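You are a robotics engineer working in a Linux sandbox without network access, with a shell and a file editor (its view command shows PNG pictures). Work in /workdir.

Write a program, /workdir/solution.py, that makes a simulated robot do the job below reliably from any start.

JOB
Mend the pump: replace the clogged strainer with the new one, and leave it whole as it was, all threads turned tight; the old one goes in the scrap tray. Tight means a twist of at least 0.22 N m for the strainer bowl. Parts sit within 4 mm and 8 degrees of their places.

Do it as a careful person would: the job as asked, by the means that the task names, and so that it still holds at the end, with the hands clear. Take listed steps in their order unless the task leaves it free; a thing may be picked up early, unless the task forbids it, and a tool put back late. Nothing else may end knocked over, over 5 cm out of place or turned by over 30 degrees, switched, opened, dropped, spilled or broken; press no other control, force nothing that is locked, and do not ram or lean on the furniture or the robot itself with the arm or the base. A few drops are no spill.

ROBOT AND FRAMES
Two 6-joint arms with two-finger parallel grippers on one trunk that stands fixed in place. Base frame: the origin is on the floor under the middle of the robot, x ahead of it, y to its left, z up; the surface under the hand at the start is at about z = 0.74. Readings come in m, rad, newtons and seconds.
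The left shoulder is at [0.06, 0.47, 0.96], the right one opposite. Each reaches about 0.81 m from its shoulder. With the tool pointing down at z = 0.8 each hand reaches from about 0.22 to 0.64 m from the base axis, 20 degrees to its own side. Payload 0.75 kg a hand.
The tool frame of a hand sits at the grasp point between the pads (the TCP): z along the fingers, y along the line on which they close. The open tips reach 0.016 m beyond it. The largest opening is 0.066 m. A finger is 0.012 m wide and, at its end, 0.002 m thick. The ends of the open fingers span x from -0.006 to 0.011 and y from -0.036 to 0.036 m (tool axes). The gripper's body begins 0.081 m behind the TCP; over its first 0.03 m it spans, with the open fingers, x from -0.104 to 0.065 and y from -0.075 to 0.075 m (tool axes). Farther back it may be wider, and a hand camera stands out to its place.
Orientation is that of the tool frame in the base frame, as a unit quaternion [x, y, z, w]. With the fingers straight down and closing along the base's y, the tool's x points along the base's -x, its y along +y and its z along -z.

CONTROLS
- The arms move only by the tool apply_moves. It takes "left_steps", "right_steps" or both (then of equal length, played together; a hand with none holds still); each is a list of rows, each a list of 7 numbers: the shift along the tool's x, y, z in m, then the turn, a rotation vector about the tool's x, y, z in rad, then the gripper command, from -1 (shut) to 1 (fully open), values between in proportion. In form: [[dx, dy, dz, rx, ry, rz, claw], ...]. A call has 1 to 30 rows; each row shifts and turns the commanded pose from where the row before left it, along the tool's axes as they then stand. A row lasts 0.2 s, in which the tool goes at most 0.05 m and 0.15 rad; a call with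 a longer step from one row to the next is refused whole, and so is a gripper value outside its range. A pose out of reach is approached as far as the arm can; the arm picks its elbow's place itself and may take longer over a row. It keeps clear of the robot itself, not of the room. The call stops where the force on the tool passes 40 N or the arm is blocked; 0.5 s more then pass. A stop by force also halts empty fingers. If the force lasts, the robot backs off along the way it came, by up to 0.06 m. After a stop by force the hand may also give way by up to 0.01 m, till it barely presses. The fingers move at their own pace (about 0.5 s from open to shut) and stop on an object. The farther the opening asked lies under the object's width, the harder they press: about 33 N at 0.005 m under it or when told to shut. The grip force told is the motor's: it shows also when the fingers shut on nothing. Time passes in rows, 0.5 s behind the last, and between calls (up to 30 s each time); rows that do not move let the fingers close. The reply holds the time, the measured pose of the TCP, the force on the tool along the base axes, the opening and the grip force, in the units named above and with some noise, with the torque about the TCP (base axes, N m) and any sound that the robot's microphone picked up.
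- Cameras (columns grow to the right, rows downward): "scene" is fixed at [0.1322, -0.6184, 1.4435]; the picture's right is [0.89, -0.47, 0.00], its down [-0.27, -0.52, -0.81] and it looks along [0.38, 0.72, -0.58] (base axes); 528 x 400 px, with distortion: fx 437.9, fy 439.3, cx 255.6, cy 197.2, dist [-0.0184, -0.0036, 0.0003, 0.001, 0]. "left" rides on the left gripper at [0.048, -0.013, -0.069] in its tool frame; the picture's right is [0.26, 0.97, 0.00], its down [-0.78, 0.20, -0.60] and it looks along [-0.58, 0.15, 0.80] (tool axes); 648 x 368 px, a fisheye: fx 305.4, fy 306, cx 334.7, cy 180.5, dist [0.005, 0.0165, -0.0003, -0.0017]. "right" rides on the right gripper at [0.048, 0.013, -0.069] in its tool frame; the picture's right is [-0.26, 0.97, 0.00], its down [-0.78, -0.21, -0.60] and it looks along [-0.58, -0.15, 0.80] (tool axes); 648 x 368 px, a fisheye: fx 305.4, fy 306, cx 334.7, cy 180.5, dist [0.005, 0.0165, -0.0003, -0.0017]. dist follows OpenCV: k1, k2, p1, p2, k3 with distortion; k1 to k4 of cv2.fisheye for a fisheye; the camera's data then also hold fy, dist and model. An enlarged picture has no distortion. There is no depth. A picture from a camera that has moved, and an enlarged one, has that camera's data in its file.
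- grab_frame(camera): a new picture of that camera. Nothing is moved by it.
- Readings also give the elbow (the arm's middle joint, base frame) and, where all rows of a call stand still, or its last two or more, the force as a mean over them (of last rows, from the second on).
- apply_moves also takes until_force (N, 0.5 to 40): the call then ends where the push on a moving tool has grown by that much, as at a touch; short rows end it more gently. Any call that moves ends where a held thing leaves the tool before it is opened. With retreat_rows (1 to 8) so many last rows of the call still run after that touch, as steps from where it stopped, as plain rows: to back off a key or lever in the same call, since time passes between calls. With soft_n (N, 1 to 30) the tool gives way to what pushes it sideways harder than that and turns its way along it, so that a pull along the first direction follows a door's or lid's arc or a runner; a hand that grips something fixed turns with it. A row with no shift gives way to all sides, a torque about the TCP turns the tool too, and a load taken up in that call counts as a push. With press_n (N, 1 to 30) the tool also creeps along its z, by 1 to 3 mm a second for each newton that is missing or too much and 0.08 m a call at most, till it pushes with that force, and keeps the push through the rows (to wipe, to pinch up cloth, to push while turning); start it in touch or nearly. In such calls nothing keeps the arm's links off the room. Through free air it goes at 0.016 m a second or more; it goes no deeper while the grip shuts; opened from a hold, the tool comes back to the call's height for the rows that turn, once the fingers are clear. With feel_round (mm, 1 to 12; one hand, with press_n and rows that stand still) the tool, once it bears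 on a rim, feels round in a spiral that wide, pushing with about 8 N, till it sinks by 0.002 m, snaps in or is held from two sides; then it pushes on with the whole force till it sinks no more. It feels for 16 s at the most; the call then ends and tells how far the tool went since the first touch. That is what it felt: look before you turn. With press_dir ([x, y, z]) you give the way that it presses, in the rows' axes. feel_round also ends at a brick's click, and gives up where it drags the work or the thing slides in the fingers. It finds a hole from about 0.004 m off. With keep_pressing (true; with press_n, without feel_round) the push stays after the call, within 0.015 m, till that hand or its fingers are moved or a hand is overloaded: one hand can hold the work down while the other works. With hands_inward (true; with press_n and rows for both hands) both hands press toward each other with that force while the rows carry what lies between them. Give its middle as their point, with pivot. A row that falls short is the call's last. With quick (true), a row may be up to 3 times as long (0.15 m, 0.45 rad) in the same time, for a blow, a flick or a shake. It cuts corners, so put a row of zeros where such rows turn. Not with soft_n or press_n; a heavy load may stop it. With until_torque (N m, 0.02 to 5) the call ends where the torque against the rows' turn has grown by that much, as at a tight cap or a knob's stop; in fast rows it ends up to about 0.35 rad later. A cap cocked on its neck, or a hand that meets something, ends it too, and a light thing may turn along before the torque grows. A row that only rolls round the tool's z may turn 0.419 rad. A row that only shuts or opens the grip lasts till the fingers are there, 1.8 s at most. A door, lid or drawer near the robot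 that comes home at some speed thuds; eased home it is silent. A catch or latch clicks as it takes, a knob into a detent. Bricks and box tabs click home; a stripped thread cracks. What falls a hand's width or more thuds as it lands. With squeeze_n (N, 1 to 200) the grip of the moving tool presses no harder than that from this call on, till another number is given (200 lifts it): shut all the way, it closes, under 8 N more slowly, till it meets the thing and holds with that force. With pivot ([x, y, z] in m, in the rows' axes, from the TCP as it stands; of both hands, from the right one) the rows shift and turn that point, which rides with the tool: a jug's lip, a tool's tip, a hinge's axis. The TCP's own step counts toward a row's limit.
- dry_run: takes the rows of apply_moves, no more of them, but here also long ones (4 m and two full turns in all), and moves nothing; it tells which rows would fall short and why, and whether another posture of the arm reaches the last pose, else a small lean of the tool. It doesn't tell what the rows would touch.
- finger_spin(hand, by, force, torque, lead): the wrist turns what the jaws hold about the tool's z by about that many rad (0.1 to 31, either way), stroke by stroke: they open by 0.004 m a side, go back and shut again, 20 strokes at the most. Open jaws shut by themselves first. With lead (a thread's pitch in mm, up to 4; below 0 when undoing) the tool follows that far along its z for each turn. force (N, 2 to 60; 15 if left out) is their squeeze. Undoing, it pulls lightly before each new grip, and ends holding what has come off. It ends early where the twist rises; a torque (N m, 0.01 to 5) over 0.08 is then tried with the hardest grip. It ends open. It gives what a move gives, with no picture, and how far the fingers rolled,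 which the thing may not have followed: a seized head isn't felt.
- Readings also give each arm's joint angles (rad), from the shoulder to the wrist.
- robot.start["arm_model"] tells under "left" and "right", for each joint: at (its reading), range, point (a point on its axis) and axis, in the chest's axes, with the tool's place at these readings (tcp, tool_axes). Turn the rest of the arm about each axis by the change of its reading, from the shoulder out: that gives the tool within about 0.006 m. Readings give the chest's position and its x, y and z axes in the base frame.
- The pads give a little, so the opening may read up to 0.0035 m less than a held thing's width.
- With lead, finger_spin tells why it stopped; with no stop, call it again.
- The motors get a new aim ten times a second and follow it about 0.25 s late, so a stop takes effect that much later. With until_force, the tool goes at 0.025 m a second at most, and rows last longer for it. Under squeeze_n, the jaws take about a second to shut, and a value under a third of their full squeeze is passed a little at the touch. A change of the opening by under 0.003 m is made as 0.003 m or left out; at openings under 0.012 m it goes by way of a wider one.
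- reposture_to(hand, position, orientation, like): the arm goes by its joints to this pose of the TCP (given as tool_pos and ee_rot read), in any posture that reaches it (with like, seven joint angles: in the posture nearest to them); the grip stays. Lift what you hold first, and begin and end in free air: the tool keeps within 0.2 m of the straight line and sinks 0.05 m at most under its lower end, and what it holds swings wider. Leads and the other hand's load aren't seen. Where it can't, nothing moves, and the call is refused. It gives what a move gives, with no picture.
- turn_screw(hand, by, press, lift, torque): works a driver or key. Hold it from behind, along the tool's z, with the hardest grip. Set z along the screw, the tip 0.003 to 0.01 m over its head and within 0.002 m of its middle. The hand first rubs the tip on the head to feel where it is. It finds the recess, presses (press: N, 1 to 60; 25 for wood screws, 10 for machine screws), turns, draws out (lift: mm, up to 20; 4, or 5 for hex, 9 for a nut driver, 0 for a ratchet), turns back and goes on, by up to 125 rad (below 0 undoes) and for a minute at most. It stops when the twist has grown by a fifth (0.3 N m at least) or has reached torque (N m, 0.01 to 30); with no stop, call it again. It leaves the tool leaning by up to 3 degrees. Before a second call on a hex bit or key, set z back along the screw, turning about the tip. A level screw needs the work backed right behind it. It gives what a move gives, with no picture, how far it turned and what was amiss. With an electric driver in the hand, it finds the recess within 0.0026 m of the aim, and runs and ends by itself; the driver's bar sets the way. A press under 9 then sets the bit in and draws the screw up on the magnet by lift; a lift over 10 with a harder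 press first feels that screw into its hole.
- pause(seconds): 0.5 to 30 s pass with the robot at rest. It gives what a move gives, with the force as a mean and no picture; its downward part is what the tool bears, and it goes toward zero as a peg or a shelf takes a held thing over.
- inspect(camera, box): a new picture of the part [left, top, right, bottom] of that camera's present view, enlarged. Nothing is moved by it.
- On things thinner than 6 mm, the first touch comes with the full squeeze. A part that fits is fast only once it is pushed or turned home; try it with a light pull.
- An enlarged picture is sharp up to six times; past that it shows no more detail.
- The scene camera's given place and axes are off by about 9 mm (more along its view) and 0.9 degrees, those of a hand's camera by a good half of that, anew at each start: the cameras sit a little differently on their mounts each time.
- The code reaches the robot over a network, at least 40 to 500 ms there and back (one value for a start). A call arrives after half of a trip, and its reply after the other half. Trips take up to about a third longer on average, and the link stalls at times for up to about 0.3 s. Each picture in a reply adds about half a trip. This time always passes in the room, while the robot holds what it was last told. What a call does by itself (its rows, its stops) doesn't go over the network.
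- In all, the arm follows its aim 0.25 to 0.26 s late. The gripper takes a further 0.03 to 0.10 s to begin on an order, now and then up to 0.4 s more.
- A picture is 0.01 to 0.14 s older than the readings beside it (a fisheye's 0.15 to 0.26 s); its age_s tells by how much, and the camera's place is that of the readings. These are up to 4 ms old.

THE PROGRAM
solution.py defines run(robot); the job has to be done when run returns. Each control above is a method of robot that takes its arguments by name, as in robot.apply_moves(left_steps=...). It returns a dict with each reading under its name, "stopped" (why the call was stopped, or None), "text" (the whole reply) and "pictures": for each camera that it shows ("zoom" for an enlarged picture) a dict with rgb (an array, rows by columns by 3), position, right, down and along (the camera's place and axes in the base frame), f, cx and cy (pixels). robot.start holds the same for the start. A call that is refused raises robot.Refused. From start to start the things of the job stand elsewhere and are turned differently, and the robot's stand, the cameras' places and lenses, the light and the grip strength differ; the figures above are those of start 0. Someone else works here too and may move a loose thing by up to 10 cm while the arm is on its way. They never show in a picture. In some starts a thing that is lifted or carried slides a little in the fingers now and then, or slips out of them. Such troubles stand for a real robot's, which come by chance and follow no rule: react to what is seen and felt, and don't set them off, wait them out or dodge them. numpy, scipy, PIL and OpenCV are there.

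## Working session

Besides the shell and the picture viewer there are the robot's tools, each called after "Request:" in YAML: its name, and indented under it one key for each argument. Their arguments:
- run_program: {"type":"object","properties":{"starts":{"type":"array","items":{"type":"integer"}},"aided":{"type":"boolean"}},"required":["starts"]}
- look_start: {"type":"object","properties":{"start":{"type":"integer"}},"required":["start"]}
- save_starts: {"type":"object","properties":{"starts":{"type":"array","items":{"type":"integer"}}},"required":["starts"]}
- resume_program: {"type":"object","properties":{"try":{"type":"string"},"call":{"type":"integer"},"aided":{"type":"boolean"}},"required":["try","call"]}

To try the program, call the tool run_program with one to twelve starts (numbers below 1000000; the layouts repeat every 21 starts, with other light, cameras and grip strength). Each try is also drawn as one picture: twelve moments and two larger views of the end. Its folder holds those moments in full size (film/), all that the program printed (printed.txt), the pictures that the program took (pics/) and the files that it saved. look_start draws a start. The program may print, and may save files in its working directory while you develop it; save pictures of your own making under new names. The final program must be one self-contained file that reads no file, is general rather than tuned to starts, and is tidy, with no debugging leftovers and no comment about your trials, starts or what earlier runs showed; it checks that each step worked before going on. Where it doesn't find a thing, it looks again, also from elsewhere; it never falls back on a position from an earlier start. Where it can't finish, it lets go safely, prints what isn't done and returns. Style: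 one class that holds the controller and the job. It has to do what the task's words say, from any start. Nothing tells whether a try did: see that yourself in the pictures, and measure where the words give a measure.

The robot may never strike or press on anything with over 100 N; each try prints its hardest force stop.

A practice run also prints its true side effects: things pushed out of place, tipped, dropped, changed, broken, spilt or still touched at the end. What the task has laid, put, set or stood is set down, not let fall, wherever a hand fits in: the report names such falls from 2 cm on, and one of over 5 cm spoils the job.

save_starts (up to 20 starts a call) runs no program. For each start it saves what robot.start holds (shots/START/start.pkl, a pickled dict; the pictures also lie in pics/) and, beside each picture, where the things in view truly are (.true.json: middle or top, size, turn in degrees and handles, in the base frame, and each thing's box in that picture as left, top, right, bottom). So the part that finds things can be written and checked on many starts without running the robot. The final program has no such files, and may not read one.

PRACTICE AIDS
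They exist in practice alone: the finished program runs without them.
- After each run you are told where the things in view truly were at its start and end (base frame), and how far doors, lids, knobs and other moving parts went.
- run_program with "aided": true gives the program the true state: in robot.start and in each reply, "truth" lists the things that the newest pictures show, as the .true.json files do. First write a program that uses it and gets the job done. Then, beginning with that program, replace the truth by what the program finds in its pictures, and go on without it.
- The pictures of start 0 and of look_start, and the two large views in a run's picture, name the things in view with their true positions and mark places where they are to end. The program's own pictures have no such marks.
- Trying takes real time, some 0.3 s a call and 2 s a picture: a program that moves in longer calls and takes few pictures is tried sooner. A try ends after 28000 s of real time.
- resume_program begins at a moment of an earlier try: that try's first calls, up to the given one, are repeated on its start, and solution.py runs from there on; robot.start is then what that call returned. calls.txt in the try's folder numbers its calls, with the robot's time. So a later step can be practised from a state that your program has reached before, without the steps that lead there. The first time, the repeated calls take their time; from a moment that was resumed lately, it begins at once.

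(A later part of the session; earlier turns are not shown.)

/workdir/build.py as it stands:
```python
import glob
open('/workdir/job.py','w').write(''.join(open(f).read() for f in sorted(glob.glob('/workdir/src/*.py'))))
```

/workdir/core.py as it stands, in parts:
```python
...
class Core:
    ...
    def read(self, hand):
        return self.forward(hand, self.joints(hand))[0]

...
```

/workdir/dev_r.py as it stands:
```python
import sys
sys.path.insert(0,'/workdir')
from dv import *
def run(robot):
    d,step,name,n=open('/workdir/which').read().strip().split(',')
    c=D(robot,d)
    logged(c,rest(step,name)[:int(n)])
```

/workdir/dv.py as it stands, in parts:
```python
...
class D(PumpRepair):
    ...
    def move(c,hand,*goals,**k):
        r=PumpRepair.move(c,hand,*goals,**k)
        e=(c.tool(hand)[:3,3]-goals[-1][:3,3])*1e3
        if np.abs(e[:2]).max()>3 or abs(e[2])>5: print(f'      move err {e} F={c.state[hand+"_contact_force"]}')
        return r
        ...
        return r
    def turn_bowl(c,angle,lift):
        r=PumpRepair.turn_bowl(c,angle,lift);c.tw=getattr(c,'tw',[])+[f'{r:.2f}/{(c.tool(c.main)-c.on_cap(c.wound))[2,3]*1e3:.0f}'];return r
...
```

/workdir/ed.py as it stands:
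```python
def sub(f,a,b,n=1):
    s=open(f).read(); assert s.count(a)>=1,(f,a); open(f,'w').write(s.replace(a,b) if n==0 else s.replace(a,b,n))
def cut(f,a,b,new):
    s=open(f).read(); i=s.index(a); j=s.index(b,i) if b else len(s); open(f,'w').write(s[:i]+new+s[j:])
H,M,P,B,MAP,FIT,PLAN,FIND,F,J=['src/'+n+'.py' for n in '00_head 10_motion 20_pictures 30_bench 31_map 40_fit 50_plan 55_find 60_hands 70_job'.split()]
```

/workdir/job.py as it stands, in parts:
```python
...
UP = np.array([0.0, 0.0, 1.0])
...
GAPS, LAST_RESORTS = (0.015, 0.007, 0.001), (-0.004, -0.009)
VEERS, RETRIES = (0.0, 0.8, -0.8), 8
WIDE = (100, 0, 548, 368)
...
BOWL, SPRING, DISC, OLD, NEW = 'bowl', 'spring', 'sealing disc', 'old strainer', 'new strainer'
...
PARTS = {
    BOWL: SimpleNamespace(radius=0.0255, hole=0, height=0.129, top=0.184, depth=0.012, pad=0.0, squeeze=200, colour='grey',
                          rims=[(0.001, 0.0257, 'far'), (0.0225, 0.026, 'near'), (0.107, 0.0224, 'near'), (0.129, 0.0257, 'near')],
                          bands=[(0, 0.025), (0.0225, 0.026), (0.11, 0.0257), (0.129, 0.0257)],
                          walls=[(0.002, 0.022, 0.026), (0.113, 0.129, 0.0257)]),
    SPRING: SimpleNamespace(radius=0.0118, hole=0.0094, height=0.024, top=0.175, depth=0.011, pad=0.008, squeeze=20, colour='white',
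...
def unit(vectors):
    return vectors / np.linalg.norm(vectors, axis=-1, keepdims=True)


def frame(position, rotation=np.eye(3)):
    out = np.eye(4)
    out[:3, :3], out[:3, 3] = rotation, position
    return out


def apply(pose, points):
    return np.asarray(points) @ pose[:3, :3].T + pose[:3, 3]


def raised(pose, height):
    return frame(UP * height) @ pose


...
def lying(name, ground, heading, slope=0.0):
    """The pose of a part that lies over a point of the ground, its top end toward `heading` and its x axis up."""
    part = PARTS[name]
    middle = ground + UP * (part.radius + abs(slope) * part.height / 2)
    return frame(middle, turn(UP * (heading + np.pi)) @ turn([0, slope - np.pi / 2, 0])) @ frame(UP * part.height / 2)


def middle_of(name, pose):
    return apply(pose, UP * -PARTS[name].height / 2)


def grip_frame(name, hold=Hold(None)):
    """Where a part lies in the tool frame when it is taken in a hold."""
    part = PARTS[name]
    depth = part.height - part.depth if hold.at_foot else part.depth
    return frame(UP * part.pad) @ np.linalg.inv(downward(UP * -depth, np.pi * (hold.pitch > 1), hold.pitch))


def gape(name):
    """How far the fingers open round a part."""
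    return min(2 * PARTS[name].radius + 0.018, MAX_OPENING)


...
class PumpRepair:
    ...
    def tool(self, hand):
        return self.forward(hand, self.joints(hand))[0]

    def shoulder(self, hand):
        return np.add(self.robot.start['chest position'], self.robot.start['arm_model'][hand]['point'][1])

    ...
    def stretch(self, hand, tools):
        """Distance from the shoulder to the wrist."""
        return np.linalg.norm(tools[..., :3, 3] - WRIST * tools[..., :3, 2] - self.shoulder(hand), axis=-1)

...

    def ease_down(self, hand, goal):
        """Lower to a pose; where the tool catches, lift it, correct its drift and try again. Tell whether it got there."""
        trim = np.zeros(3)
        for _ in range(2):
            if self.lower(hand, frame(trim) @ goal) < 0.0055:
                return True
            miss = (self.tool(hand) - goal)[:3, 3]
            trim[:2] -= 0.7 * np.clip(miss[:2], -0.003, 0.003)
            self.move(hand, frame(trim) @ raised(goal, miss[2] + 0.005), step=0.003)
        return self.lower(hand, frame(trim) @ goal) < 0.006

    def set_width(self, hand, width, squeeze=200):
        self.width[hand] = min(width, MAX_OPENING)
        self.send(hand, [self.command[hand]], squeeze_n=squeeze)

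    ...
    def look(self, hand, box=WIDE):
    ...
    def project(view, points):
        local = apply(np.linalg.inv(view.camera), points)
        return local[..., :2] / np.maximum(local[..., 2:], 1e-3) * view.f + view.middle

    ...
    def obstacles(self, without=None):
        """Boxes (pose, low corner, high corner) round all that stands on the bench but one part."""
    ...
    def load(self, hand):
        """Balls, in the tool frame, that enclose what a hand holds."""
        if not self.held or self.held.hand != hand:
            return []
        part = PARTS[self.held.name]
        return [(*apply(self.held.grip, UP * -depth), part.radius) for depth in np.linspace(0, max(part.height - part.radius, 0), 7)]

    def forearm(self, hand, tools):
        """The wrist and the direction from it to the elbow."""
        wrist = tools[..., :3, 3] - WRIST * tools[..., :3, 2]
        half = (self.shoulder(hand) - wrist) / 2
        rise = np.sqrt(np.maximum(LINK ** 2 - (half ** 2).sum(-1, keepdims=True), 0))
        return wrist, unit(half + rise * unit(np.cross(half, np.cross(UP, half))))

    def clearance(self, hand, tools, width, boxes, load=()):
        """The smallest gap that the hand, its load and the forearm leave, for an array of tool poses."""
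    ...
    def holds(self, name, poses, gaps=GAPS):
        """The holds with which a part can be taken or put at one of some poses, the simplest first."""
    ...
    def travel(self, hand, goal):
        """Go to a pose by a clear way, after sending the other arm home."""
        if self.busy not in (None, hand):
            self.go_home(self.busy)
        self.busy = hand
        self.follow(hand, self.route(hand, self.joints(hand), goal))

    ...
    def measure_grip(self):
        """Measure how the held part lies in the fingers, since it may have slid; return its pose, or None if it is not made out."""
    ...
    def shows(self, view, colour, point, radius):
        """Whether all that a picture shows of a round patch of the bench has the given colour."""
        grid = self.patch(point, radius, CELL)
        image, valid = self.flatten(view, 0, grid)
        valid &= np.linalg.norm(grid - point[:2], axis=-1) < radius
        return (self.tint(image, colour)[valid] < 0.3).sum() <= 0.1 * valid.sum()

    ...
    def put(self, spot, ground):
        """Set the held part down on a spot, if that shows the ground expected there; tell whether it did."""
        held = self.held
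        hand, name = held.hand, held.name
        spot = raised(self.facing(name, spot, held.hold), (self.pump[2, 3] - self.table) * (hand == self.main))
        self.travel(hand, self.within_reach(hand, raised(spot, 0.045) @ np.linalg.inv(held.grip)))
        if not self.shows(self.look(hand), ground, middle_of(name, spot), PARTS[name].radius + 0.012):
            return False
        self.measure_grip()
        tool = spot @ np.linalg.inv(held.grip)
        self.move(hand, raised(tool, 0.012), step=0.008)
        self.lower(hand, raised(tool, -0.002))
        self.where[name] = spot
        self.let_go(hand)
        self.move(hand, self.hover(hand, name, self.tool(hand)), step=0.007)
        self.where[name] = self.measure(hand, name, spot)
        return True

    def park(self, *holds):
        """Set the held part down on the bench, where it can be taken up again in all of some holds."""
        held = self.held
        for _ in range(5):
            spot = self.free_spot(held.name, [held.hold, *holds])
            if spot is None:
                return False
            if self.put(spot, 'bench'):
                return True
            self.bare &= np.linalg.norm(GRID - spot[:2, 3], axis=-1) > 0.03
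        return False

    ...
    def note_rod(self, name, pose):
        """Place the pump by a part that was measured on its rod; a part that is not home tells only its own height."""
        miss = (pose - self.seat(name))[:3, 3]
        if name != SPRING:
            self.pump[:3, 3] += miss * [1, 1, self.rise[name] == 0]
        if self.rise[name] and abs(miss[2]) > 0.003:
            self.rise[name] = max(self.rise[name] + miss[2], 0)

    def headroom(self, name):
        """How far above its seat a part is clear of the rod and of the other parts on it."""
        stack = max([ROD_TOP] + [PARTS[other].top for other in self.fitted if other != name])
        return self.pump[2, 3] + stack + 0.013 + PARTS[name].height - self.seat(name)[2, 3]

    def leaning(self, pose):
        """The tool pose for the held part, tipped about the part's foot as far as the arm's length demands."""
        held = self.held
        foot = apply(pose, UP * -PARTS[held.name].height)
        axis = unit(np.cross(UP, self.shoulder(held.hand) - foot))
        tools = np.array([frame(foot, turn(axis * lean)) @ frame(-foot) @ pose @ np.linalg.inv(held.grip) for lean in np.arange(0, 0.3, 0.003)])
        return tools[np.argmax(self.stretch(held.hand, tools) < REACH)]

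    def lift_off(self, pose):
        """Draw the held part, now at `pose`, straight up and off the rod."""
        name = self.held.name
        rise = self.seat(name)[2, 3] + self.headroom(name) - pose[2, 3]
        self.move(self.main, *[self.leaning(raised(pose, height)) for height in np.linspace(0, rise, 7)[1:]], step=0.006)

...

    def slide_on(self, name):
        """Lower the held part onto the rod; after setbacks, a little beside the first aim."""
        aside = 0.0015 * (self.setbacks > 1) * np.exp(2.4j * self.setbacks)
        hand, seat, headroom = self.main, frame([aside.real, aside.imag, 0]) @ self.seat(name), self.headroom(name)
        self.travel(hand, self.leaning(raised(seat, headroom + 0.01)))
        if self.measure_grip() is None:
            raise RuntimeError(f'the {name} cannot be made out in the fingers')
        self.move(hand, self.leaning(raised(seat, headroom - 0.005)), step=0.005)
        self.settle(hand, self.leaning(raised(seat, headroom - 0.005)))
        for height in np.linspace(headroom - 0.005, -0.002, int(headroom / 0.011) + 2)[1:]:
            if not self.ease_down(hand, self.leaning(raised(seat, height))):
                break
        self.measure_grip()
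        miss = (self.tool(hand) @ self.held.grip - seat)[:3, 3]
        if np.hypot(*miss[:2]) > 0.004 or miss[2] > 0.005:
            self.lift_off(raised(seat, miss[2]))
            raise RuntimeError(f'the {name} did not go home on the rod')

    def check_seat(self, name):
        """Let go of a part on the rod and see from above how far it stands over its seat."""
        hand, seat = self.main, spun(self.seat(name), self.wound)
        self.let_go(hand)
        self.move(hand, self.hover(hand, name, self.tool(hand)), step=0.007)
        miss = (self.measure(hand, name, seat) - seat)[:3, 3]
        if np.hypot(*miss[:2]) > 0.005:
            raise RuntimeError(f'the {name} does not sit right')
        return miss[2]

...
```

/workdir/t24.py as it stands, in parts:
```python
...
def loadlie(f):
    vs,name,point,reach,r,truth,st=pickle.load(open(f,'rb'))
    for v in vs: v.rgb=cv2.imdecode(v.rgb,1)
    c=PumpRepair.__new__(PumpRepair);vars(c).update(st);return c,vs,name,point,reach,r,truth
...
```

```bash
cd /workdir && cat > e3.py <<'E'
from ed import *
cut(M,'    def ease_down(','    def set_width(','')
cut(F,'    def slide_on(','    def check_seat(','''    def steer_down(self, seat, start):
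        """Lower the held part from a height to its seat, steering its foot along the axis; ease it up again if it catches."""
        hand, foot, trim = self.main, UP * -PARTS[self.held.name].height, np.zeros(3)
        for height in [start + 0.003, *np.linspace(start, -0.002, int(start / 0.011) + 2)]:
            if self.lower(hand, frame(trim) @ self.leaning(raised(seat, height))) > 0.0055:
                self.move(hand, raised(self.tool(hand), 0.006), step=0.003)
                return
            miss = apply(self.tool(hand) @ self.held.grip - seat, foot)
            trim[:2] = np.clip(trim[:2] - 0.4 * miss[:2], -0.004, 0.004)

    def slide_on(self, name):
        """Put the held part on the rod; if it keeps catching, try a little beside the first aim, and then with a fresh grip."""
        hand, seat, start = self.main, self.seat(name), self.headroom(name) - 0.005
        self.travel(hand, self.leaning(raised(seat, start + 0.015)))
        if self.measure_grip() is None:
            raise RuntimeError(f'the {name} cannot be made out in the fingers')
        for attempt in 3 * self.setbacks + np.arange(3):
            aside = 0.0015 * (attempt > 1) * np.exp(2.4j * attempt)
            self.steer_down(frame([aside.real, aside.imag, 0]) @ seat, start)
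            self.measure_grip()
            miss = (self.tool(hand) @ self.held.grip - seat)[:3, 3]
            if np.hypot(*miss[:2]) < 0.004 and miss[2] < 0.005:
                return
            start = max(miss[2], 0) + 0.003
            if -self.held.grip[2, 2] < np.cos(MAX_SKEW):
                break
        self.lift_off(raised(seat, miss[2]))
        self.park()
        raise RuntimeError(f'the {name} did not go home on the rod')

''')
sub(H,"VEERS, RETRIES = (0.0, 0.8, -0.8), 8","VEERS, RETRIES, MAX_SKEW = (0.0, 0.8, -0.8), 8, 0.15")
sub(F,'''        """Set the held part down on a spot, if that shows the ground expected there; tell whether it did."""''',
'''        """Set the held part down on a spot, unless that shows another ground than the one expected; tell whether it did."""''')
sub(F,'''        if not self.shows(self.look(hand), ground, middle_of(name, spot), PARTS[name].radius + 0.012):
            return False
        self.measure_grip()
''','''        self.measure_grip()
        if ground and not self.shows(self.look(hand), ground, middle_of(name, spot), PARTS[name].radius + 0.012):
            return False
''')
sub(F,'''        for _ in range(5):
            spot = self.free_spot''','''        for ground in ['bench'] * 4 + [None]:
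            spot = self.free_spot''')
sub(F,"if self.put(spot, 'bench'):","if self.put(spot, ground):")
sub(F,'''        if name != SPRING:
            self.pump[:3, 3] += miss * [1, 1, self.rise[name] == 0]
''','''        if name != SPRING:
            trust = 1.0 if name == BOWL or np.hypot(*miss[:2]) > 0.002 else 0.35
            self.pump[:3, 3] += trust * miss * [1, 1, self.rise[name] == 0]
''')
E
python3 e3.py && python3 build.py && python3 - <<'E'
s=open('/workdir/dv.py').read()
s=s.replace("""    def turn_bowl(c,angle,lift):""","""    def steer_down(c,seat,start):
        c.feet=[];foot=UP*-PARTS[c.held.name].height;low=c.lower
        def lower(hand,goal):
            r=low(hand,goal);m=apply(c.tool(hand)@c.held.grip-seat,foot)*1e3;c.feet.append(f'{m[0]:.1f},{m[1]:.1f}');return r
        c.__dict__['lower']=lower
        try: PumpRepair.steer_down(c,seat,start)
        finally: del c.__dict__['lower'];print('    feet',' '.join(c.feet))
    def turn_bowl(c,angle,lift):""",1)
open('/workdir/dv.py','w').write(s)
E
echo "047_start13,refit,bowl,2" > which; cp dev_r.py solution.py
```

```text
(no output)
```

Request:
resume_program:
  try: "047_start13"
  call: 383
  aided: true

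```text
start 13: the program ran to its end; ended at 1132 s after 88 calls; force stops 0; side effects: none; picture: runs/050_start13/film.png
truly, at the start (base frame, m): new strainer middle [0.51, 0.038, 0.775], turned -177.0 degrees; sealing disc middle [0.42, 0.3, 0.885], turned -90.0 degrees; strainer bowl middle [0.42, 0.3, 0.86], turned -90.0 degrees; clogged strainer middle [0.42, 0.3, 0.844], turned -90.0 degrees; scrap top [0.349, -0.077, 0.744], turned -60.0 degrees; paint feed pump middle [0.497, 0.415, 0.835], turned -90.0 degrees
truly, at the end (base frame, m): new strainer middle [0.421, 0.3, 0.844], turned -100.0 degrees; sealing disc middle [0.421, 0.301, 0.885], turned -90.0 degrees; strainer bowl middle [0.42, 0.3, 0.86], turned -30.0 degrees; clogged strainer middle [0.329, -0.049, 0.779], turned -127.0 degrees; scrap top [0.349, -0.077, 0.744], turned -60.0 degrees; paint feed pump middle [0.497, 0.415, 0.835], turned -90.0 degrees
resume 915.4 915.4 slide_on bowl
The bowl is tight with 0.45 N m and stands -0.0 mm over its seat.
The pump is mended and the old strainer is in the scrap tray.
```

```bash
cd /workdir && cut -c1-200 runs/050_start13/log.txt; grep -n "INJ\|Setb\|lying\|pick\|put\|fit#" runs/047_start11/log.txt | cut -c1-150 | sed -n '/INJ.*bowl/,$p' | head -70
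```

```text
[383] t=915 refit bowl
[383] t=915 slide_on bowl
    fit#0 bowl q=0.91 c=0.97 d=[ 1.3  0.6 -2.5] [ 1.4 -0.2] true[ 1.8 -0.4 -2.4] tilt 2
    feet 1.4,0.1 0.8,1.1 -1.0,0.4 -0.9,-0.6 -0.6,0.2 -0.4,-0.0 1.2,-0.8 -1.2,1.9 2.0,0.1 -0.5,2.1 0.4,-1.3 0.6,-0.8 -0.0,0.1
    fit#1 bowl q=0.96 c=0.97 d=[ 0.3  0.1 -0.3] [0.3 0.2] true[ 0.4  0.4 -1.7] tilt 0
    fit#2 bowl q=0.96 c=0.97 d=[ 0.   0.1 -0.1] [-0.  0.] true[ 0.7  1.2 -1.8] tilt 0
[409] t=968 tighten bowl
    fit#3 bowl q=0.97 c=0.97 d=[-0.1 -0.8  0.4] [ 0. -0.] true[ 0.2  0.6 -1.3] tilt 0
    tw -0.04/0 0.00/-0 0.03/0 0.01/0 0.08/1 -0.04/-0 -0.01/0 0.04/-1 0.02/-1 0.02/-1 0.08/-1 0.05/-1 0.08/-1 -0.01/-1 0.00/-1 0.01/-1 0.08/-1 0.11/-1 0.05/-1 0.08/-1 0.02/-0 0.08/-1 0.07/-1 -0.02/-2 -
    fit#4 bowl q=0.92 c=0.97 d=[-0.8 -0.  -0. ] [-0.  0.] true[ 0.7  1.1 -1.8] tilt 0
The bowl is tight with 0.45 N m and stands -0.0 mm over its seat.
The pump is mended and the old strainer is in the scrap tray.
128:  INJECT drop bowl [0.342, -0.397, 0.935]
129:Setback: the bowl slipped out of the fingers.
134:    lying bowl 0.51 [ 396.49 -394.27  765.5 ] head 142 ([0.4, -0.399, 0.785], -126.0, 109)
135:    lying bowl 0.50 [ 395.49 -397.27  774.53] head -35 ([0.4, -0.399, 0.785], -126.0, 109)
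141:    lying bowl 0.51 [ 394.49 -396.27  765.5 ] head 144 ([0.4, -0.399, 0.785], -126.0, 109)
142:    lying bowl 0.51 [ 394.49 -394.27  774.53] head 142 ([0.4, -0.399, 0.785], -126.0, 109)
143:[513] t=1336 pick bowl Hold(hand='right', pitch=-1.57, at_foot=True)
144:    fit#34 bowl q=0.36 c=0.00 d=[ 0.2 -1.6 -0.3] [ 0.1 -0.7] true[-56.6  42.5 -51.3] tilt 109
145:Setback: the bowl is not where it should be.
150:    lying bowl 0.47 [ 394.49 -396.27  765.5 ] head 144 ([0.4, -0.399, 0.785], -126.0, 109)
151:    lying bowl 0.47 [ 393.49 -394.27  765.5 ] head 143 ([0.4, -0.399, 0.785], -126.0, 109)
157:    lying bowl 0.48 [ 393.49 -396.27  765.5 ] head 144 ([0.4, -0.399, 0.785], -126.0, 109)
158:    lying bowl 0.49 [ 397.49 -396.27  765.5 ] head 142 ([0.4, -0.399, 0.785], -126.0, 109)
159:[556] t=1488 pick bowl Hold(hand='right', pitch=-1.57, at_foot=True)
160:    fit#35 bowl q=0.36 c=0.00 d=[-2.2 -1.6 -1.1] [0.  0.2] true[-53.5  40.4 -71.7] tilt 109
161:Setback: the bowl is not where it should be.
166:    lying bowl 0.47 [ 396.49 -395.27  765.5 ] head 142 ([0.4, -0.399, 0.785], -126.0, 109)
167:    lying bowl 0.49 [ 397.49 -395.27  765.5 ] head 142 ([0.4, -0.399, 0.785], -126.0, 109)
173:    lying bowl 0.47 [ 396.49 -395.27  765.5 ] head 142 ([0.4, -0.399, 0.785], -126.0, 109)
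174:    lying bowl 0.50 [ 397.49 -395.27  765.5 ] head 142 ([0.4, -0.399, 0.785], -126.0, 109)
175:[598] t=1646 pick bowl Hold(hand='right', pitch=1.57, at_foot=True)
176:    fit#36 bowl q=0.27 c=0.93 d=[ 0.  -7.9  8.1] [-0.  -4.3] true[-64.2  42.7 -69.5] tilt 109
177:Setback: the bowl is not where it should be.
182:    lying bowl 0.50 [ 394.49 -396.27  765.5 ] head 145 ([0.4, -0.399, 0.785], -126.0, 109)
183:    lying bowl 0.51 [ 394.49 -394.27  774.53] head 142 ([0.4, -0.399, 0.785], -126.0, 109)
189:    lying bowl 0.51 [ 395.49 -396.27  765.5 ] head 145 ([0.4, -0.399, 0.785], -126.0, 109)
190:    lying bowl 0.51 [ 394.49 -394.27  774.53] head 142 ([0.4, -0.399, 0.785], -126.0, 109)
191:[641] t=1810 pick bowl Hold(hand='right', pitch=1.57, at_foot=True)
192:    fit#37 bowl q=0.34 c=0.88 d=[ 2.8 -6.5  6.2] [-0.3 -2.9] true[-64.4  42.4 -47.8] tilt 109
193:Setback: the bowl is not where it should be.
198:    lying bowl 0.47 [ 395.49 -396.27  765.5 ] head 143 ([0.4, -0.399, 0.785], -126.0, 109)
199:    lying bowl 0.47 [ 396.49 -396.27  765.5 ] head 143 ([0.4, -0.399, 0.785], -126.0, 109)
205:    lying bowl 0.48 [ 394.49 -396.27  765.5 ] head 144 ([0.4, -0.399, 0.785], -126.0, 109)
206:    lying bowl 0.48 [ 397.49 -397.27  765.5 ] head 143 ([0.4, -0.399, 0.785], -126.0, 109)
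207:[684] t=1978 pick bowl Hold(hand='right', pitch=1.57, at_foot=True)
208:    fit#38 bowl q=0.19 c=0.93 d=[ 1.4 -4.9  8.3] [-0.  -2.6] true[-63.7  41.4 -68.1] tilt 109
209:Setback: the bowl is not where it should be.
214:    lying bowl 0.48 [ 396.49 -396.27  765.5 ] head 143 ([0.4, -0.399, 0.785], -126.0, 109)
215:    lying bowl 0.50 [ 397.49 -395.27  765.5 ] head 142 ([0.4, -0.399, 0.785], -126.0, 109)
221:    lying bowl 0.47 [ 396.49 -395.27  765.5 ] head 142 ([0.4, -0.399, 0.785], -126.0, 109)
222:    lying bowl 0.49 [ 397.49 -395.27  765.5 ] head 142 ([0.4, -0.399, 0.785], -126.0, 109)
223:[727] t=2151 pick bowl Hold(hand='right', pitch=-1.57, at_foot=True)
224:    fit#39 bowl q=0.30 c=0.00 d=[-1.4 -3.  -1. ] [ 0.  -0.3] true[-54.1  40.9 -70.9] tilt 109
225:Setback: the bowl is not where it should be.
230:    lying bowl 0.49 [ 397.49 -394.27  765.5 ] head 142 ([0.4, -0.399, 0.785], -126.0, 109)
231:    lying bowl 0.51 [ 394.49 -394.27  774.53] head 142 ([0.4, -0.399, 0.785], -126.0, 109)
237:    lying bowl 0.52 [ 394.49 -396.27  765.5 ] head 144 ([0.4, -0.399, 0.785], -126.0, 109)
238:    lying bowl 0.51 [ 395.49 -397.27  774.53] head -36 ([0.4, -0.399, 0.785], -126.0, 109)
239:[769] t=2318 pick bowl Hold(hand='right', pitch=2.04, at_foot=False)
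240:    fit#40 bowl q=0.64 c=0.94 d=[-0.1  1.2 -3.2] [-1.3  1.3] true[ 44.1 -34.7 -69.2] tilt 109
241:[779] t=2346 put [0.344, -0.184, 0.766] bench
242:    fit#41 bowl q=0.50 c=0.95 d=[0.3 1.  1.1] [-1.9 -0. ] true[ 48.9 -33.1 -47.7] tilt 99
243:    fit#42 bowl q=0.41 c=0.97 d=[6.2 1.7 3. ] [-2.6 -0. ] true[ 50.3 -34.8 -54.9] tilt 99
244:    fit#43 bowl q=0.53 c=0.95 d=[5.9 0.3 5.1] [-1.2 -0. ] true[ 51.7 -34.  -48.2] tilt 99
245:    fit#44 bowl q=0.27 c=0.97 d=[ 3.6  1.  -0.7] [ 0.5 -0. ] true[ 48.  -32.6 -51.3] tilt 99
248:    fit#45 bowl q=0.68 c=0.93 d=[ 2.1 -1.1 -4.2] [ 0.  -4.7] true[ 47.7 -29.2 -31.3] tilt 90
253:    lying bowl 0.81 [ 285.45 -152.55  765.5 ] head -27 ([0.293, -0.152, 0.766], -116.0, 90)
254:    lying bowl 0.81 [ 285.45 -152.55  765.5 ] head -27 ([0.293, -0.152, 0.766], -116.0, 90)
255:[811] t=2443 pick bowl Hold(hand='right', pitch=-0.75, at_foot=False)
256:    fit#46 bowl q=0.83 c=0.71 d=[ 1.2 -0.  -1.7] [-0.1 -0.4] true[ 48.7 -28.6 -32.3] tilt 90
258:[820] t=2475 put [0.272, -0.12, 0.869] bench
259:    fit#47 bowl q=0.94 c=0.96 d=[0.3 0.  1.7] [0.6 0. ] true[-7.1 -4.3 -2.6] tilt 3
260:    fit#48 bowl q=0.76 c=0.97 d=[-4.6  0.5 -0.1] [ 0. -0.] true[-8.5 -2.1  0. ] tilt 0
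263:[837] t=2522 pick bowl Hold(hand='right', pitch=0.0, at_foot=False)
264:    fit#49 bowl q=0.83 c=0.97 d=[-0.   0.1 -0.3] [-0.  0.] true[-7.6 -1.1 -0.3] tilt 0
266:    fit#50 bowl q=0.93 c=0.97 d=[-0.5 -0.3  0.4] [-0.2  0.1] true[-9.3 -0.9 -0.2] tilt 1
267:    fit#51 bowl q=0.92 c=0.97 d=[ 0.3 -0.1 -0.2] [0.4 0. ] true[-7.7 -0.2  0.3] tilt 0
268:    fit#52 bowl q=0.92 c=0.97 d=[ 0.3 -1.3  0.3] [-0.  -0.1] true[-8.7 -1.1  0.5] tilt 0
270:    fit#53 bowl q=0.92 c=0.97 d=[0.  0.  0.2] [-0.  0.] true[-7.8  0.   0.4] tilt 0
272:    fit#54 bowl q=0.85 c=0.97 d=[ 0.3 -0.8  0.6] [-0. -0.] true[-8.4 -0.7  0.7] tilt 0
```

```bash
cd /workdir && cat t24.py; for s in 8 9 10; do echo == $s; grep -n "INJ\|Setb\|lying\|pick\|put\|fit#" runs/047_start$s/log.txt | cut -c1-140 | sed -n '/INJ.*bowl/,$p' | head -$([ $s = 9 ] && echo 48 || echo 8); ls runs/047_start$s/lie* | tr '\n' ' ' | sed 's/runs.047_start[0-9]*.//g' | cut -c1-200; done
```

```text
from dv import *
import glob,time
def loadlie(f):
    vs,name,point,reach,r,truth,st=pickle.load(open(f,'rb'))
    for v in vs: v.rgb=cv2.imdecode(v.rgb,1)
    c=PumpRepair.__new__(PumpRepair);vars(c).update(st);return c,vs,name,point,reach,r,truth
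if __name__=='__main__':
  ims=[]
  for f in sorted(glob.glob('runs/036_start5/lie*.pkl')):
    c,vs,name,point,reach,r,truth=loadlie(f)
    if name!=SPRING: continue
    print(f,r[1],reach)
    if reach<0.1: ims+=[cv2.resize(v.rgb[...,::-1],(260,260),interpolation=cv2.INTER_AREA) for v in vs]
  cv2.imwrite('pics/a.png',np.hstack(ims))
== 8
9:  INJECT drop bowl [0.428, 0.207, 0.963]
11:Setback: the bowl slipped out of the fingers.
16:    lying bowl 0.36 [447.56 217.65 774.53] head -176 ([0.453, 0.218, 0.791], -64.0, 64)
17:    lying bowl 0.31 [445.56 218.65 774.53] head -176 ([0.453, 0.218, 0.791], -64.0, 64)
20:    lying bowl 0.34 [441.56 217.65 765.5 ] head -176 ([0.453, 0.218, 0.791], -64.0, 64)
21:    lying bowl 0.29 [446.56 220.65 774.53] head -174 ([0.453, 0.218, 0.791], -64.0, 64)
24:    lying bowl 0.17 [324.56 442.65 765.5 ] head -36 ([0.453, 0.218, 0.791], -64.0, 64)
27:    lying bowl 0.27 [448.56 144.65 765.5 ] head 100 ([0.453, 0.218, 0.791], -64.0, 64)
lie163.pkl lie172.pkl lie181.pkl lie190.pkl lie199.pkl lie209.pkl lie218.pkl lie228.pkl lie238.pkl lie248.pkl lie257.pkl lie266.pkl lie276.pkl lie285.pkl lie294.pkl lie305.pkl lie314.pkl lie324.pkl li
== 9
19:  INJECT drop bowl [0.345, 0.267, 0.975]
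21:Setback: the bowl slipped out of the fingers.
26:    lying bowl 0.75 [388.29 343.   765.5 ] head 61 ([0.394, 0.345, 0.766], 152.0, 90)
27:    lying bowl 0.76 [388.29 345.   765.5 ] head 61 ([0.394, 0.345, 0.766], 152.0, 90)
30:    fit#1 spring q=0.75 c=0.79 d=[-1.  -0.2 -0. ] [-0.  0.] true[-6.8  0.7  1.2] tilt 0
31:[193] t=554 put [0.304, 0.296, 0.764] bench
32:    fit#2 spring q=0.94 c=0.25 d=[-0.4  0.4 -1.4] [-2. -0.] true[-7.1  1.7 -0.1] tilt 0
33:    fit#3 spring q=0.67 c=0.45 d=[-2.  -2.8 -0.8] [ 0. -0.] true[-7.5  0.9  0.5] tilt 0
35:    fit#4 sealing disc q=0.98 c=0.92 d=[-0.3 -0.5 -0.4] [-0.  0.] true[-6.4  0.   0.9] tilt 0
36:  INJECT drop sealing disc [0.413, 0.2, 0.922]
37:Setback: the sealing disc slipped out of the fingers.
43:    fit#5 sealing disc q=1.00 c=0.87 d=[ 0.3  0.8 -0.1] [-0.  0.] true[-6.9  0.7  0.8] tilt 0
44:[230] t=627 put [0.304, 0.408, 0.752] bench
45:    fit#6 sealing disc q=0.99 c=0.96 d=[0.3 0.5 0.6] [-0.2  0. ] true[-6.3  1.1  0.2] tilt 1
46:    fit#7 sealing disc q=0.99 c=0.97 d=[-3.  -0.3 -0.9] [-0.  0.] true[-6.5  1.2 -0.1] tilt 0
48:    fit#8 old strainer q=0.91 c=0.96 d=[ 0.2 -0.1 -0.1] [-0.  0.] true[-6.8  0.5  0.6] tilt 0
49:[249] t=674 put [0.272, 0.04, 0.81] bench
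50:    fit#9 old strainer q=0.99 c=0.95 d=[-0.2  0.4  0.6] [-0.3  0.1] true[-8.   1.   1.4] tilt 0
53:    fit#10 old strainer q=0.88 c=0.97 d=[4.5 2.1 1.2] [-0.  0.] true[-7.9  1.2  1.9] tilt 0
56:[268] t=725 pick old strainer Hold(hand='right', pitch=0.0, at_foot=False)
57:    fit#11 old strainer q=0.90 c=0.97 d=[-0.5  0.3  2.8] [-0. -0.] true[ 3.6 -0.2  2.8] tilt 0
58:[277] t=742 put [0.432, -0.208, 0.814] red
59:  INJECT drop old strainer [0.289, 0.039, 0.872]
60:Setback: the old strainer slipped out of the fingers.
67:[296] t=796 pick old strainer Hold(hand='left', pitch=0.0, at_foot=False)
68:    fit#12 old strainer q=0.91 c=0.97 d=[-0.4  0.2  1.9] [-0.  0.] true[-7.9  0.7  1.9] tilt 0
74:[306] t=815 put [0.272, 0.04, 0.81] bench
75:    fit#13 old strainer q=0.99 c=0.95 d=[-0.4  0.4  0.6] [-0.5  0.1] true[-8.2  1.5  1.7] tilt 0
78:    fit#14 old strainer q=0.92 c=0.97 d=[4.6 3.3 1.1] [-0.  0.] true[-7.8  0.6  1.7] tilt 0
81:[325] t=862 pick old strainer Hold(hand='right', pitch=0.0, at_foot=False)
82:    fit#15 old strainer q=0.91 c=0.97 d=[-0.7  0.3  2.6] [-0. -0.] true[ 3.9 -1.1  2.6] tilt 0
83:[331] t=875 put [0.432, -0.208, 0.814] red
84:    fit#16 old strainer q=0.99 c=0.95 d=[ 1.3 -0.4  0.4] [-0.5 -0.1] true[ 5.2 -0.1  1.4] tilt 0
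85:    fit#17 old strainer q=0.90 c=0.97 d=[0.2 0.6 2.3] [-0.  0.] true[5.6 0.5 2.3] tilt 0
89:[347] t=908 pick new strainer Hold(hand='right', pitch=0.0, at_foot=False)
90:    fit#18 new strainer q=0.90 c=0.97 d=[ 2.3  0.1 -4.9] [-0. -0.] true[4.1 0.1 3.1] tilt 0
91:[356] t=925 put [0.336, 0.024, 0.81] bench
92:    fit#19 new strainer q=0.98 c=0.95 d=[-0.1 -0.  -0.1] [0.  0.1] true[ 3.4 -0.2  3.3] tilt 0
93:  INJECT drop new strainer [0.334, 0.024, 0.777]
96:    fit#20 new strainer q=0.91 c=0.97 d=[1.  1.  3.1] [-0. -0.] true[ 3.6 -0.6  3.1] tilt 0
99:[379] t=981 pick new strainer Hold(hand='left', pitch=0.0, at_foot=False)
100:    fit#21 new strainer q=0.88 c=0.97 d=[ 1.7  0.1 -5.4] [-0.  0.] true[-8.4 -0.   2.6] tilt 0
104:    fit#22 new strainer q=0.98 c=0.95 d=[-0.8  0.4 -0.2] [-0.3  0.3] true[-6.4  0.9  0.5] tilt 0
105:    fit#23 new strainer q=0.54 c=0.64 d=[-0.5  0.5 -1.2] [-1.  0.] true[-6.8  1.  -0. ] tilt 0
106:    fit#24 new strainer q=0.68 c=0.60 d=[2.5 1.  2.3] [-0.8 -0. ] true[-4.  -0.3 -9.6] tilt 0
107:    fit#25 new strainer q=0.53 c=0.67 d=[5.3 0.3 3.5] [-3. -0.] true[-1.7 -2.9 -3.5] tilt 0
108:    fit#26 new strainer q=0.29 c=0.70 d=[1.  0.5 1.6] [-0.1 -0. ] true[-5.8  0.3 -4.1] tilt 0
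109:    fit#27 new strainer q=0.92 c=0.93 d=[0.1 0.6 0.3] [-0.  0.] true[-6.3  0.9  0.9] tilt 0
lie1002.pkl lie1011.pkl lie1044.pkl lie1053.pkl lie1086.pkl lie1095.pkl lie1127.pkl lie1136.pkl lie1169.pkl lie1178.pkl lie1211.pkl lie1220.pkl lie1252.pkl lie1261.pkl lie1294.pkl lie1303.pkl lie1319.
== 10
73:  INJECT drop bowl [0.259, 0.291, 0.905]
75:Setback: the bowl slipped out of the fingers.
80:    lying bowl 0.34 [329.06 288.51 774.53] head -15 ([0.325, 0.292, 0.795], 16.0, 59)
81:    lying bowl 0.26 [323.06 297.51 774.53] head 171 ([0.325, 0.292, 0.795], 16.0, 59)
84:    lying bowl 0.18 [280.06 345.51 765.5 ] head -116 ([0.325, 0.292, 0.795], 16.0, 59)
87:    lying bowl 0.19 [373.06 562.51 765.5 ] head 34 ([0.325, 0.292, 0.795], 16.0, 59)
90:    lying bowl 0.24 [387.06 -42.49 765.5 ] head -125 ([0.325, 0.292, 0.795], 16.0, 59)
93:    lying bowl 0.33 [325.06 290.51 774.53] head -16 ([0.325, 0.292, 0.795], 16.0, 59)
lie353.pkl lie362.pkl lie372.pkl lie382.pkl lie393.pkl lie402.pkl lie412.pkl lie422.pkl lie431.pkl lie441.pkl lie451.pkl lie462.pkl lie472.pkl lie482.pkl lie493.pkl lie502.pkl lie512.pkl lie522.pkl li
```

```bash
cd /workdir && grep -n "INJ\|Setb\|lying\|pick\|put\|fit#\|locate" runs/047_start9/log.txt | cut -c1-140 | sed -n '/locate bowl.*/,$p' | tail -n +55 | sed -n '/pick bowl/,$p' | head -36; cat > t33.py <<'E'
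from t24 import *
ims=[]
for f in ['047_start8/lie163','047_start10/lie353',sorted(glob.glob('runs/047_start11/lie*.pkl'))[0][5:-4]]:
    c,vs,name,point,reach,r,truth=loadlie(f'runs/{f}.pkl');print(f,name,reach,truth['strainer bowl'])
    t=np.array(truth['strainer bowl']['centre'])
    for v in vs[:3]:
        u=c.project(v,t);k=0.1*v.f/np.linalg.norm(t-v.camera[:3,3])
        ims.append(cv2.resize(cv2.getRectSubPix(v.rgb,(int(2*k),int(2*k)),tuple(map(float,u))),(330,330))[...,::-1])
cv2.imwrite('pics/a.png',np.vstack([np.hstack(ims[i:i+3]) for i in(0,3,6)]))
E
python3 t33.py
```

```text
157:[520] t=1284 pick bowl Hold(hand='left', pitch=-1.57, at_foot=True)
158:    fit#37 bowl q=0.86 c=0.00 d=[ 2.1  1.4 -0.1] [-0.   0.2] true[ 26.4  55.9 -35.4] tilt 90
161:[531] t=1310 put [0.384, 0.537, 0.766] bench
162:    fit#38 bowl q=0.73 c=0.00 d=[-0.3  2.2  4.2] [-0.5 -0.4] true[ -6.6  66.3 -36.2] tilt 90
163:    fit#39 bowl q=0.66 c=0.00 d=[ 3.4  2.5 -0.3] [-3.7 -0.4] true[ -6.1  61.8 -45.5] tilt 90
164:    fit#40 bowl q=0.46 c=0.00 d=[1.7 1.5 1.8] [-2.5 -0.3] true[ -7.2  63.6 -40.9] tilt 90
165:    fit#41 bowl q=0.46 c=0.00 d=[-3.6  0.1  6.1] [ 3.7 -0. ] true[ -8.7  67.3 -47.7] tilt 90
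169:    fit#42 bowl q=0.87 c=0.00 d=[ 0.9 -6.3 -2.1] [-0.  -1.1] true[ -5.3  64.4 -35.9] tilt 90
170:[542] t=1328 locate bowl left
174:    lying bowl 0.81 [377.98 468.92 765.5 ] head 92 ([0.383, 0.47, 0.766], -178.0, 90)
175:    lying bowl 0.80 [377.98 469.92 765.5 ] head 92 ([0.383, 0.47, 0.766], -178.0, 90)
176:[561] t=1398 pick bowl Hold(hand='left', pitch=-1.57, at_foot=False)
177:    fit#43 bowl q=0.80 c=0.49 d=[ 1.4  0.9 -0.4] [0.1 0.2] true[ -6.   64.  -36.1] tilt 90
184:[572] t=1424 put [0.384, 0.537, 0.766] bench
185:    fit#44 bowl q=0.25 c=0.84 d=[ 0.2  0.2 -0.2] [-1.8 -0. ] true[-12.2  64.7 -34.1] tilt 89
186:    fit#45 bowl q=0.16 c=0.81 d=[ 2.9  1.3 -4.4] [-2.3 -0.2] true[-11.1  60.5 -44.3] tilt 89
187:    fit#46 bowl q=0.17 c=0.89 d=[ 5.   0.9 -6.1] [0.3 0. ] true[-11.3  58.  -37.6] tilt 89
188:    fit#47 bowl q=0.12 c=0.75 d=[-3.   0.1 -1.2] [ 3.1 -0. ] true[-12.3  63.2 -43.9] tilt 89
192:    fit#48 bowl q=0.55 c=0.69 d=[ 0.9 -7.5 -0.1] [-0. -4.] true[ -6.5  64.4 -33. ] tilt 90
193:[583] t=1440 locate bowl left
197:    lying bowl 0.81 [378.02 471.1  765.5 ] head 96 ([0.383, 0.472, 0.766], -173.0, 90)
198:    lying bowl 0.82 [378.02 472.1  765.5 ] head 96 ([0.383, 0.472, 0.766], -173.0, 90)
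199:[602] t=1512 pick bowl Hold(hand='left', pitch=-1.57, at_foot=False)
200:    fit#49 bowl q=0.78 c=0.67 d=[ 1.5  0.6 -0.6] [ 0.1 -0. ] true[-11.3  63.7 -33. ] tilt 90
207:[613] t=1538 put [0.384, 0.537, 0.766] bench
208:    fit#50 bowl q=0.33 c=0.76 d=[ 0.   0.9 -0. ] [ 1.6 -0.2] true[-10.3  64.6 -30.5] tilt 90
209:    fit#51 bowl q=0.24 c=0.75 d=[ 1.7  1.5 -5.4] [-0.5 -0.1] true[ -9.6  59.3 -41.8] tilt 90
210:    fit#52 bowl q=0.24 c=0.83 d=[ 3.9  0.3 -6.3] [-0. -0.] true[-10.7  57.7 -34.9] tilt 90
211:    fit#53 bowl q=0.24 c=0.64 d=[-1.8  1.3  0.2] [ 2.1 -0.2] true[ -9.9  64.5 -39.2] tilt 90
215:    fit#54 bowl q=0.42 c=0.62 d=[ 0.7 -7.1  0.4] [-0.  -2.6] true[ -3.1  63.9 -31.2] tilt 90
216:[624] t=1554 locate bowl left
220:    lying bowl 0.82 [374.86 472.43 765.5 ] head 97 ([0.38, 0.473, 0.766], -173.0, 90)
221:    lying bowl 0.82 [374.86 472.43 765.5 ] head 96 ([0.38, 0.473, 0.766], -173.0, 90)
222:[643] t=1630 pick bowl Hold(hand='left', pitch=-1.57, at_foot=False)
223:    fit#55 bowl q=0.78 c=0.55 d=[1.5 0.6 0.1] [ 0.1 -0.2] true[-11.6  63.7 -31. ] tilt 90
230:[654] t=1656 put [0.384, 0.537, 0.766] bench
047_start8/lie163 bowl 0.15 {'name': 'strainer bowl', 'centre': [0.453, 0.218, 0.791], 'size': [0.052, 0.052, 0.129], 'yaw': -64.0, 'tilt': 64, 'foot_top_z': [0.73, 0.852]}
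047_start10/lie353 bowl 0.15 {'name': 'strainer bowl', 'centre': [0.325, 0.292, 0.795], 'size': [0.052, 0.052, 0.129], 'yaw': 16.0, 'tilt': 59, 'foot_top_z': [0.734, 0.856]}
047_start11/lie312 new strainer 0.15 {'name': 'strainer bowl', 'centre': [0.279, -0.488, 0.804], 'size': [0.052, 0.052, 0.129], 'yaw': -76.0, 'tilt': 0, 'foot_top_z': [0.74, 0.869]}
```

View /workdir/pics/a.png

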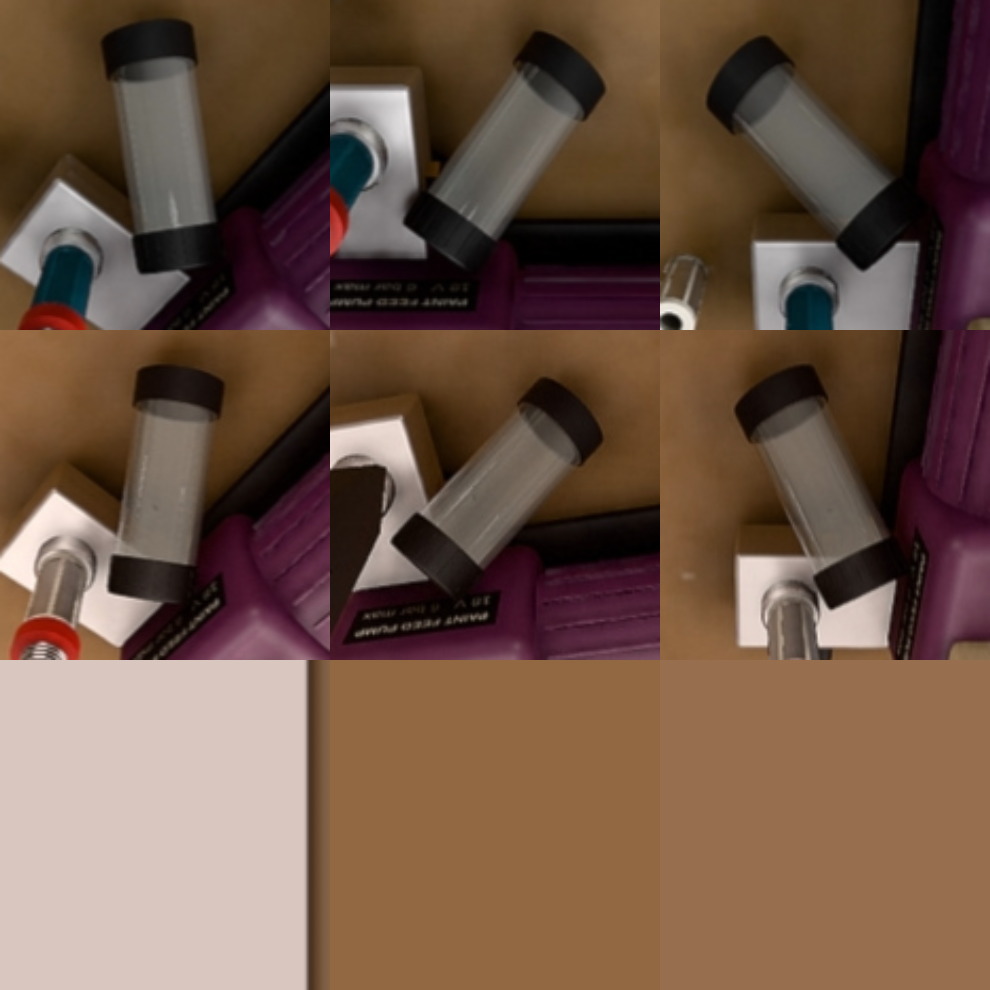

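```bash
cd /workdir && cat t23.py | head -20; cat > t34.py <<'E'
from t23 import *
import pickle
log=pickle.load(open('runs/047_start9/log.pkl','rb'))
e=[e for e in log if e[1]==561][0]
c=PumpRepair.__new__(PumpRepair);vars(c).update(pickle.loads(e[3]))
c.robot=SimpleNamespace(start=pickle.load(open('runs/047_start9/start.pkl','rb')))
print(list(c.holds(BOWL,[c.where[BOWL]])))
for h in np.radians([80,85,90,92,96,100]):
    p=lying(BOWL,np.array([0.38,0.471,0.74]),h);out=[]
    for hand in SIDE:
        tools=np.array([p])@np.linalg.inv(grip_frame(BOWL,Hold(hand,SLANT)))
        swept=np.array([tools,raised(tools,0.045),tools@frame(UP*-0.045)])
        wrist,direction=c.forearm(hand,swept)
        bend,hinge=np.arccos(-(direction*swept[...,:3,2]).sum(-1)),unit(np.cross(swept[...,:3,2],direction))
        print(round(np.degrees(h)),hand,'str',c.stretch(hand,swept).ravel(),'bend',bend.ravel(),'roll',np.arccos((hinge*unit(np.cross(UP,wrist-c.shoulder(hand)))).sum(-1)).ravel(),np.arccos((hinge*swept[...,:3,1]).sum(-1)).ravel(),'gap',c.clearance(hand,swept,gape(BOWL),c.obstacles(BOWL)).ravel()*1e3)
        break
E
python3 t34.py
```

```text
from dv import *
def state(d,i=-1):
    class R: pass
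    r=R();r.start=pickle.load(open(f'runs/{d}/start.pkl','rb'));c=PumpRepair(r)
    vars(c).update(pickle.loads(pickle.load(open(f'runs/{d}/log.pkl','rb'))[i][3]));return c
if __name__=='__main__':
  c=state('034_start5');p=c.where[DISC];print(p[:3,3],c.pump[:3,3])
  for pitch in PITCHES:
    tools=np.array(alike(DISC,p))@np.linalg.inv(c.grip_frame(DISC,pitch));sw=np.array([tools,raised(tools,0.045),tools@frame(UP*-0.045)])
    bx=c.obstacles(DISC);g=np.array([c.clearance('left',sw,MAX_OPENING,[b]).min(0) for b in bx]);i=g.min(0).argmax()
    print(round(pitch,2),i,(g[:,i]*1e3).round())
[Hold(hand='left', pitch=-1.57, at_foot=False), Hold(hand='left', pitch=-1.57, at_foot=True), Hold(hand='left', pitch=1.57, at_foot=False), Hold(hand='left', pitch=1.57, at_foot=True), Hold(hand='left', pitch=-1.1, at_foot=False), Hold(hand='left', pitch=-1.1, at_foot=True), Hold(hand='left', pitch=1.1, at_foot=False), Hold(hand='left', pitch=1.1, at_foot=True), Hold(hand='left', pitch=-2.04, at_foot=False), Hold(hand='left', pitch=-2.04, at_foot=True), Hold(hand='left', pitch=2.04, at_foot=False), Hold(hand='left', pitch=2.04, at_foot=True), Hold(hand='left', pitch=-1.57, at_foot=False), Hold(hand='left', pitch=-1.57, at_foot=True), Hold(hand='left', pitch=1.57, at_foot=False), Hold(hand='left', pitch=1.57, at_foot=True), Hold(hand='left', pitch=-1.1, at_foot=False), Hold(hand='left', pitch=-1.1, at_foot=True), Hold(hand='left', pitch=1.1, at_foot=False), Hold(hand='left', pitch=1.1, at_foot=True), Hold(hand='left', pitch=-2.04, at_foot=False), Hold(hand='left', pitch=-2.04, at_foot=True), Hold(hand='left', pitch=2.04, at_foot=False), Hold(hand='left', pitch=2.04, at_foot=True)]
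80 left str [0.41 0.41 0.43] bend [1.26 1.35 1.38] roll [0.64 0.62 0.58] [2.66 2.6  2.62] gap [22.46 49.23 53.14]
85 left str [0.4  0.39 0.41] bend [1.22 1.3  1.33] roll [0.69 0.67 0.62] [2.66 2.59 2.62] gap [22.46 56.76 53.14]
90 left str [0.38 0.38 0.4 ] bend [1.17 1.25 1.28] roll [0.74 0.71 0.67] [2.66 2.58 2.61] gap [22.46 64.22 53.14]
92 left str [0.38 0.37 0.39] bend [1.15 1.23 1.26] roll [0.76 0.73 0.68] [2.66 2.58 2.61] gap [22.46 67.17 53.14]
96 left str [0.36 0.36 0.38] bend [1.11 1.19 1.22] roll [0.81 0.77 0.72] [2.66 2.57 2.61] gap [22.46 67.46 53.14]
100 left str [0.35 0.35 0.36] bend [1.07 1.15 1.18] roll [0.86 0.82 0.76] [2.67 2.57 2.61] gap [22.46 67.46 53.14]
```

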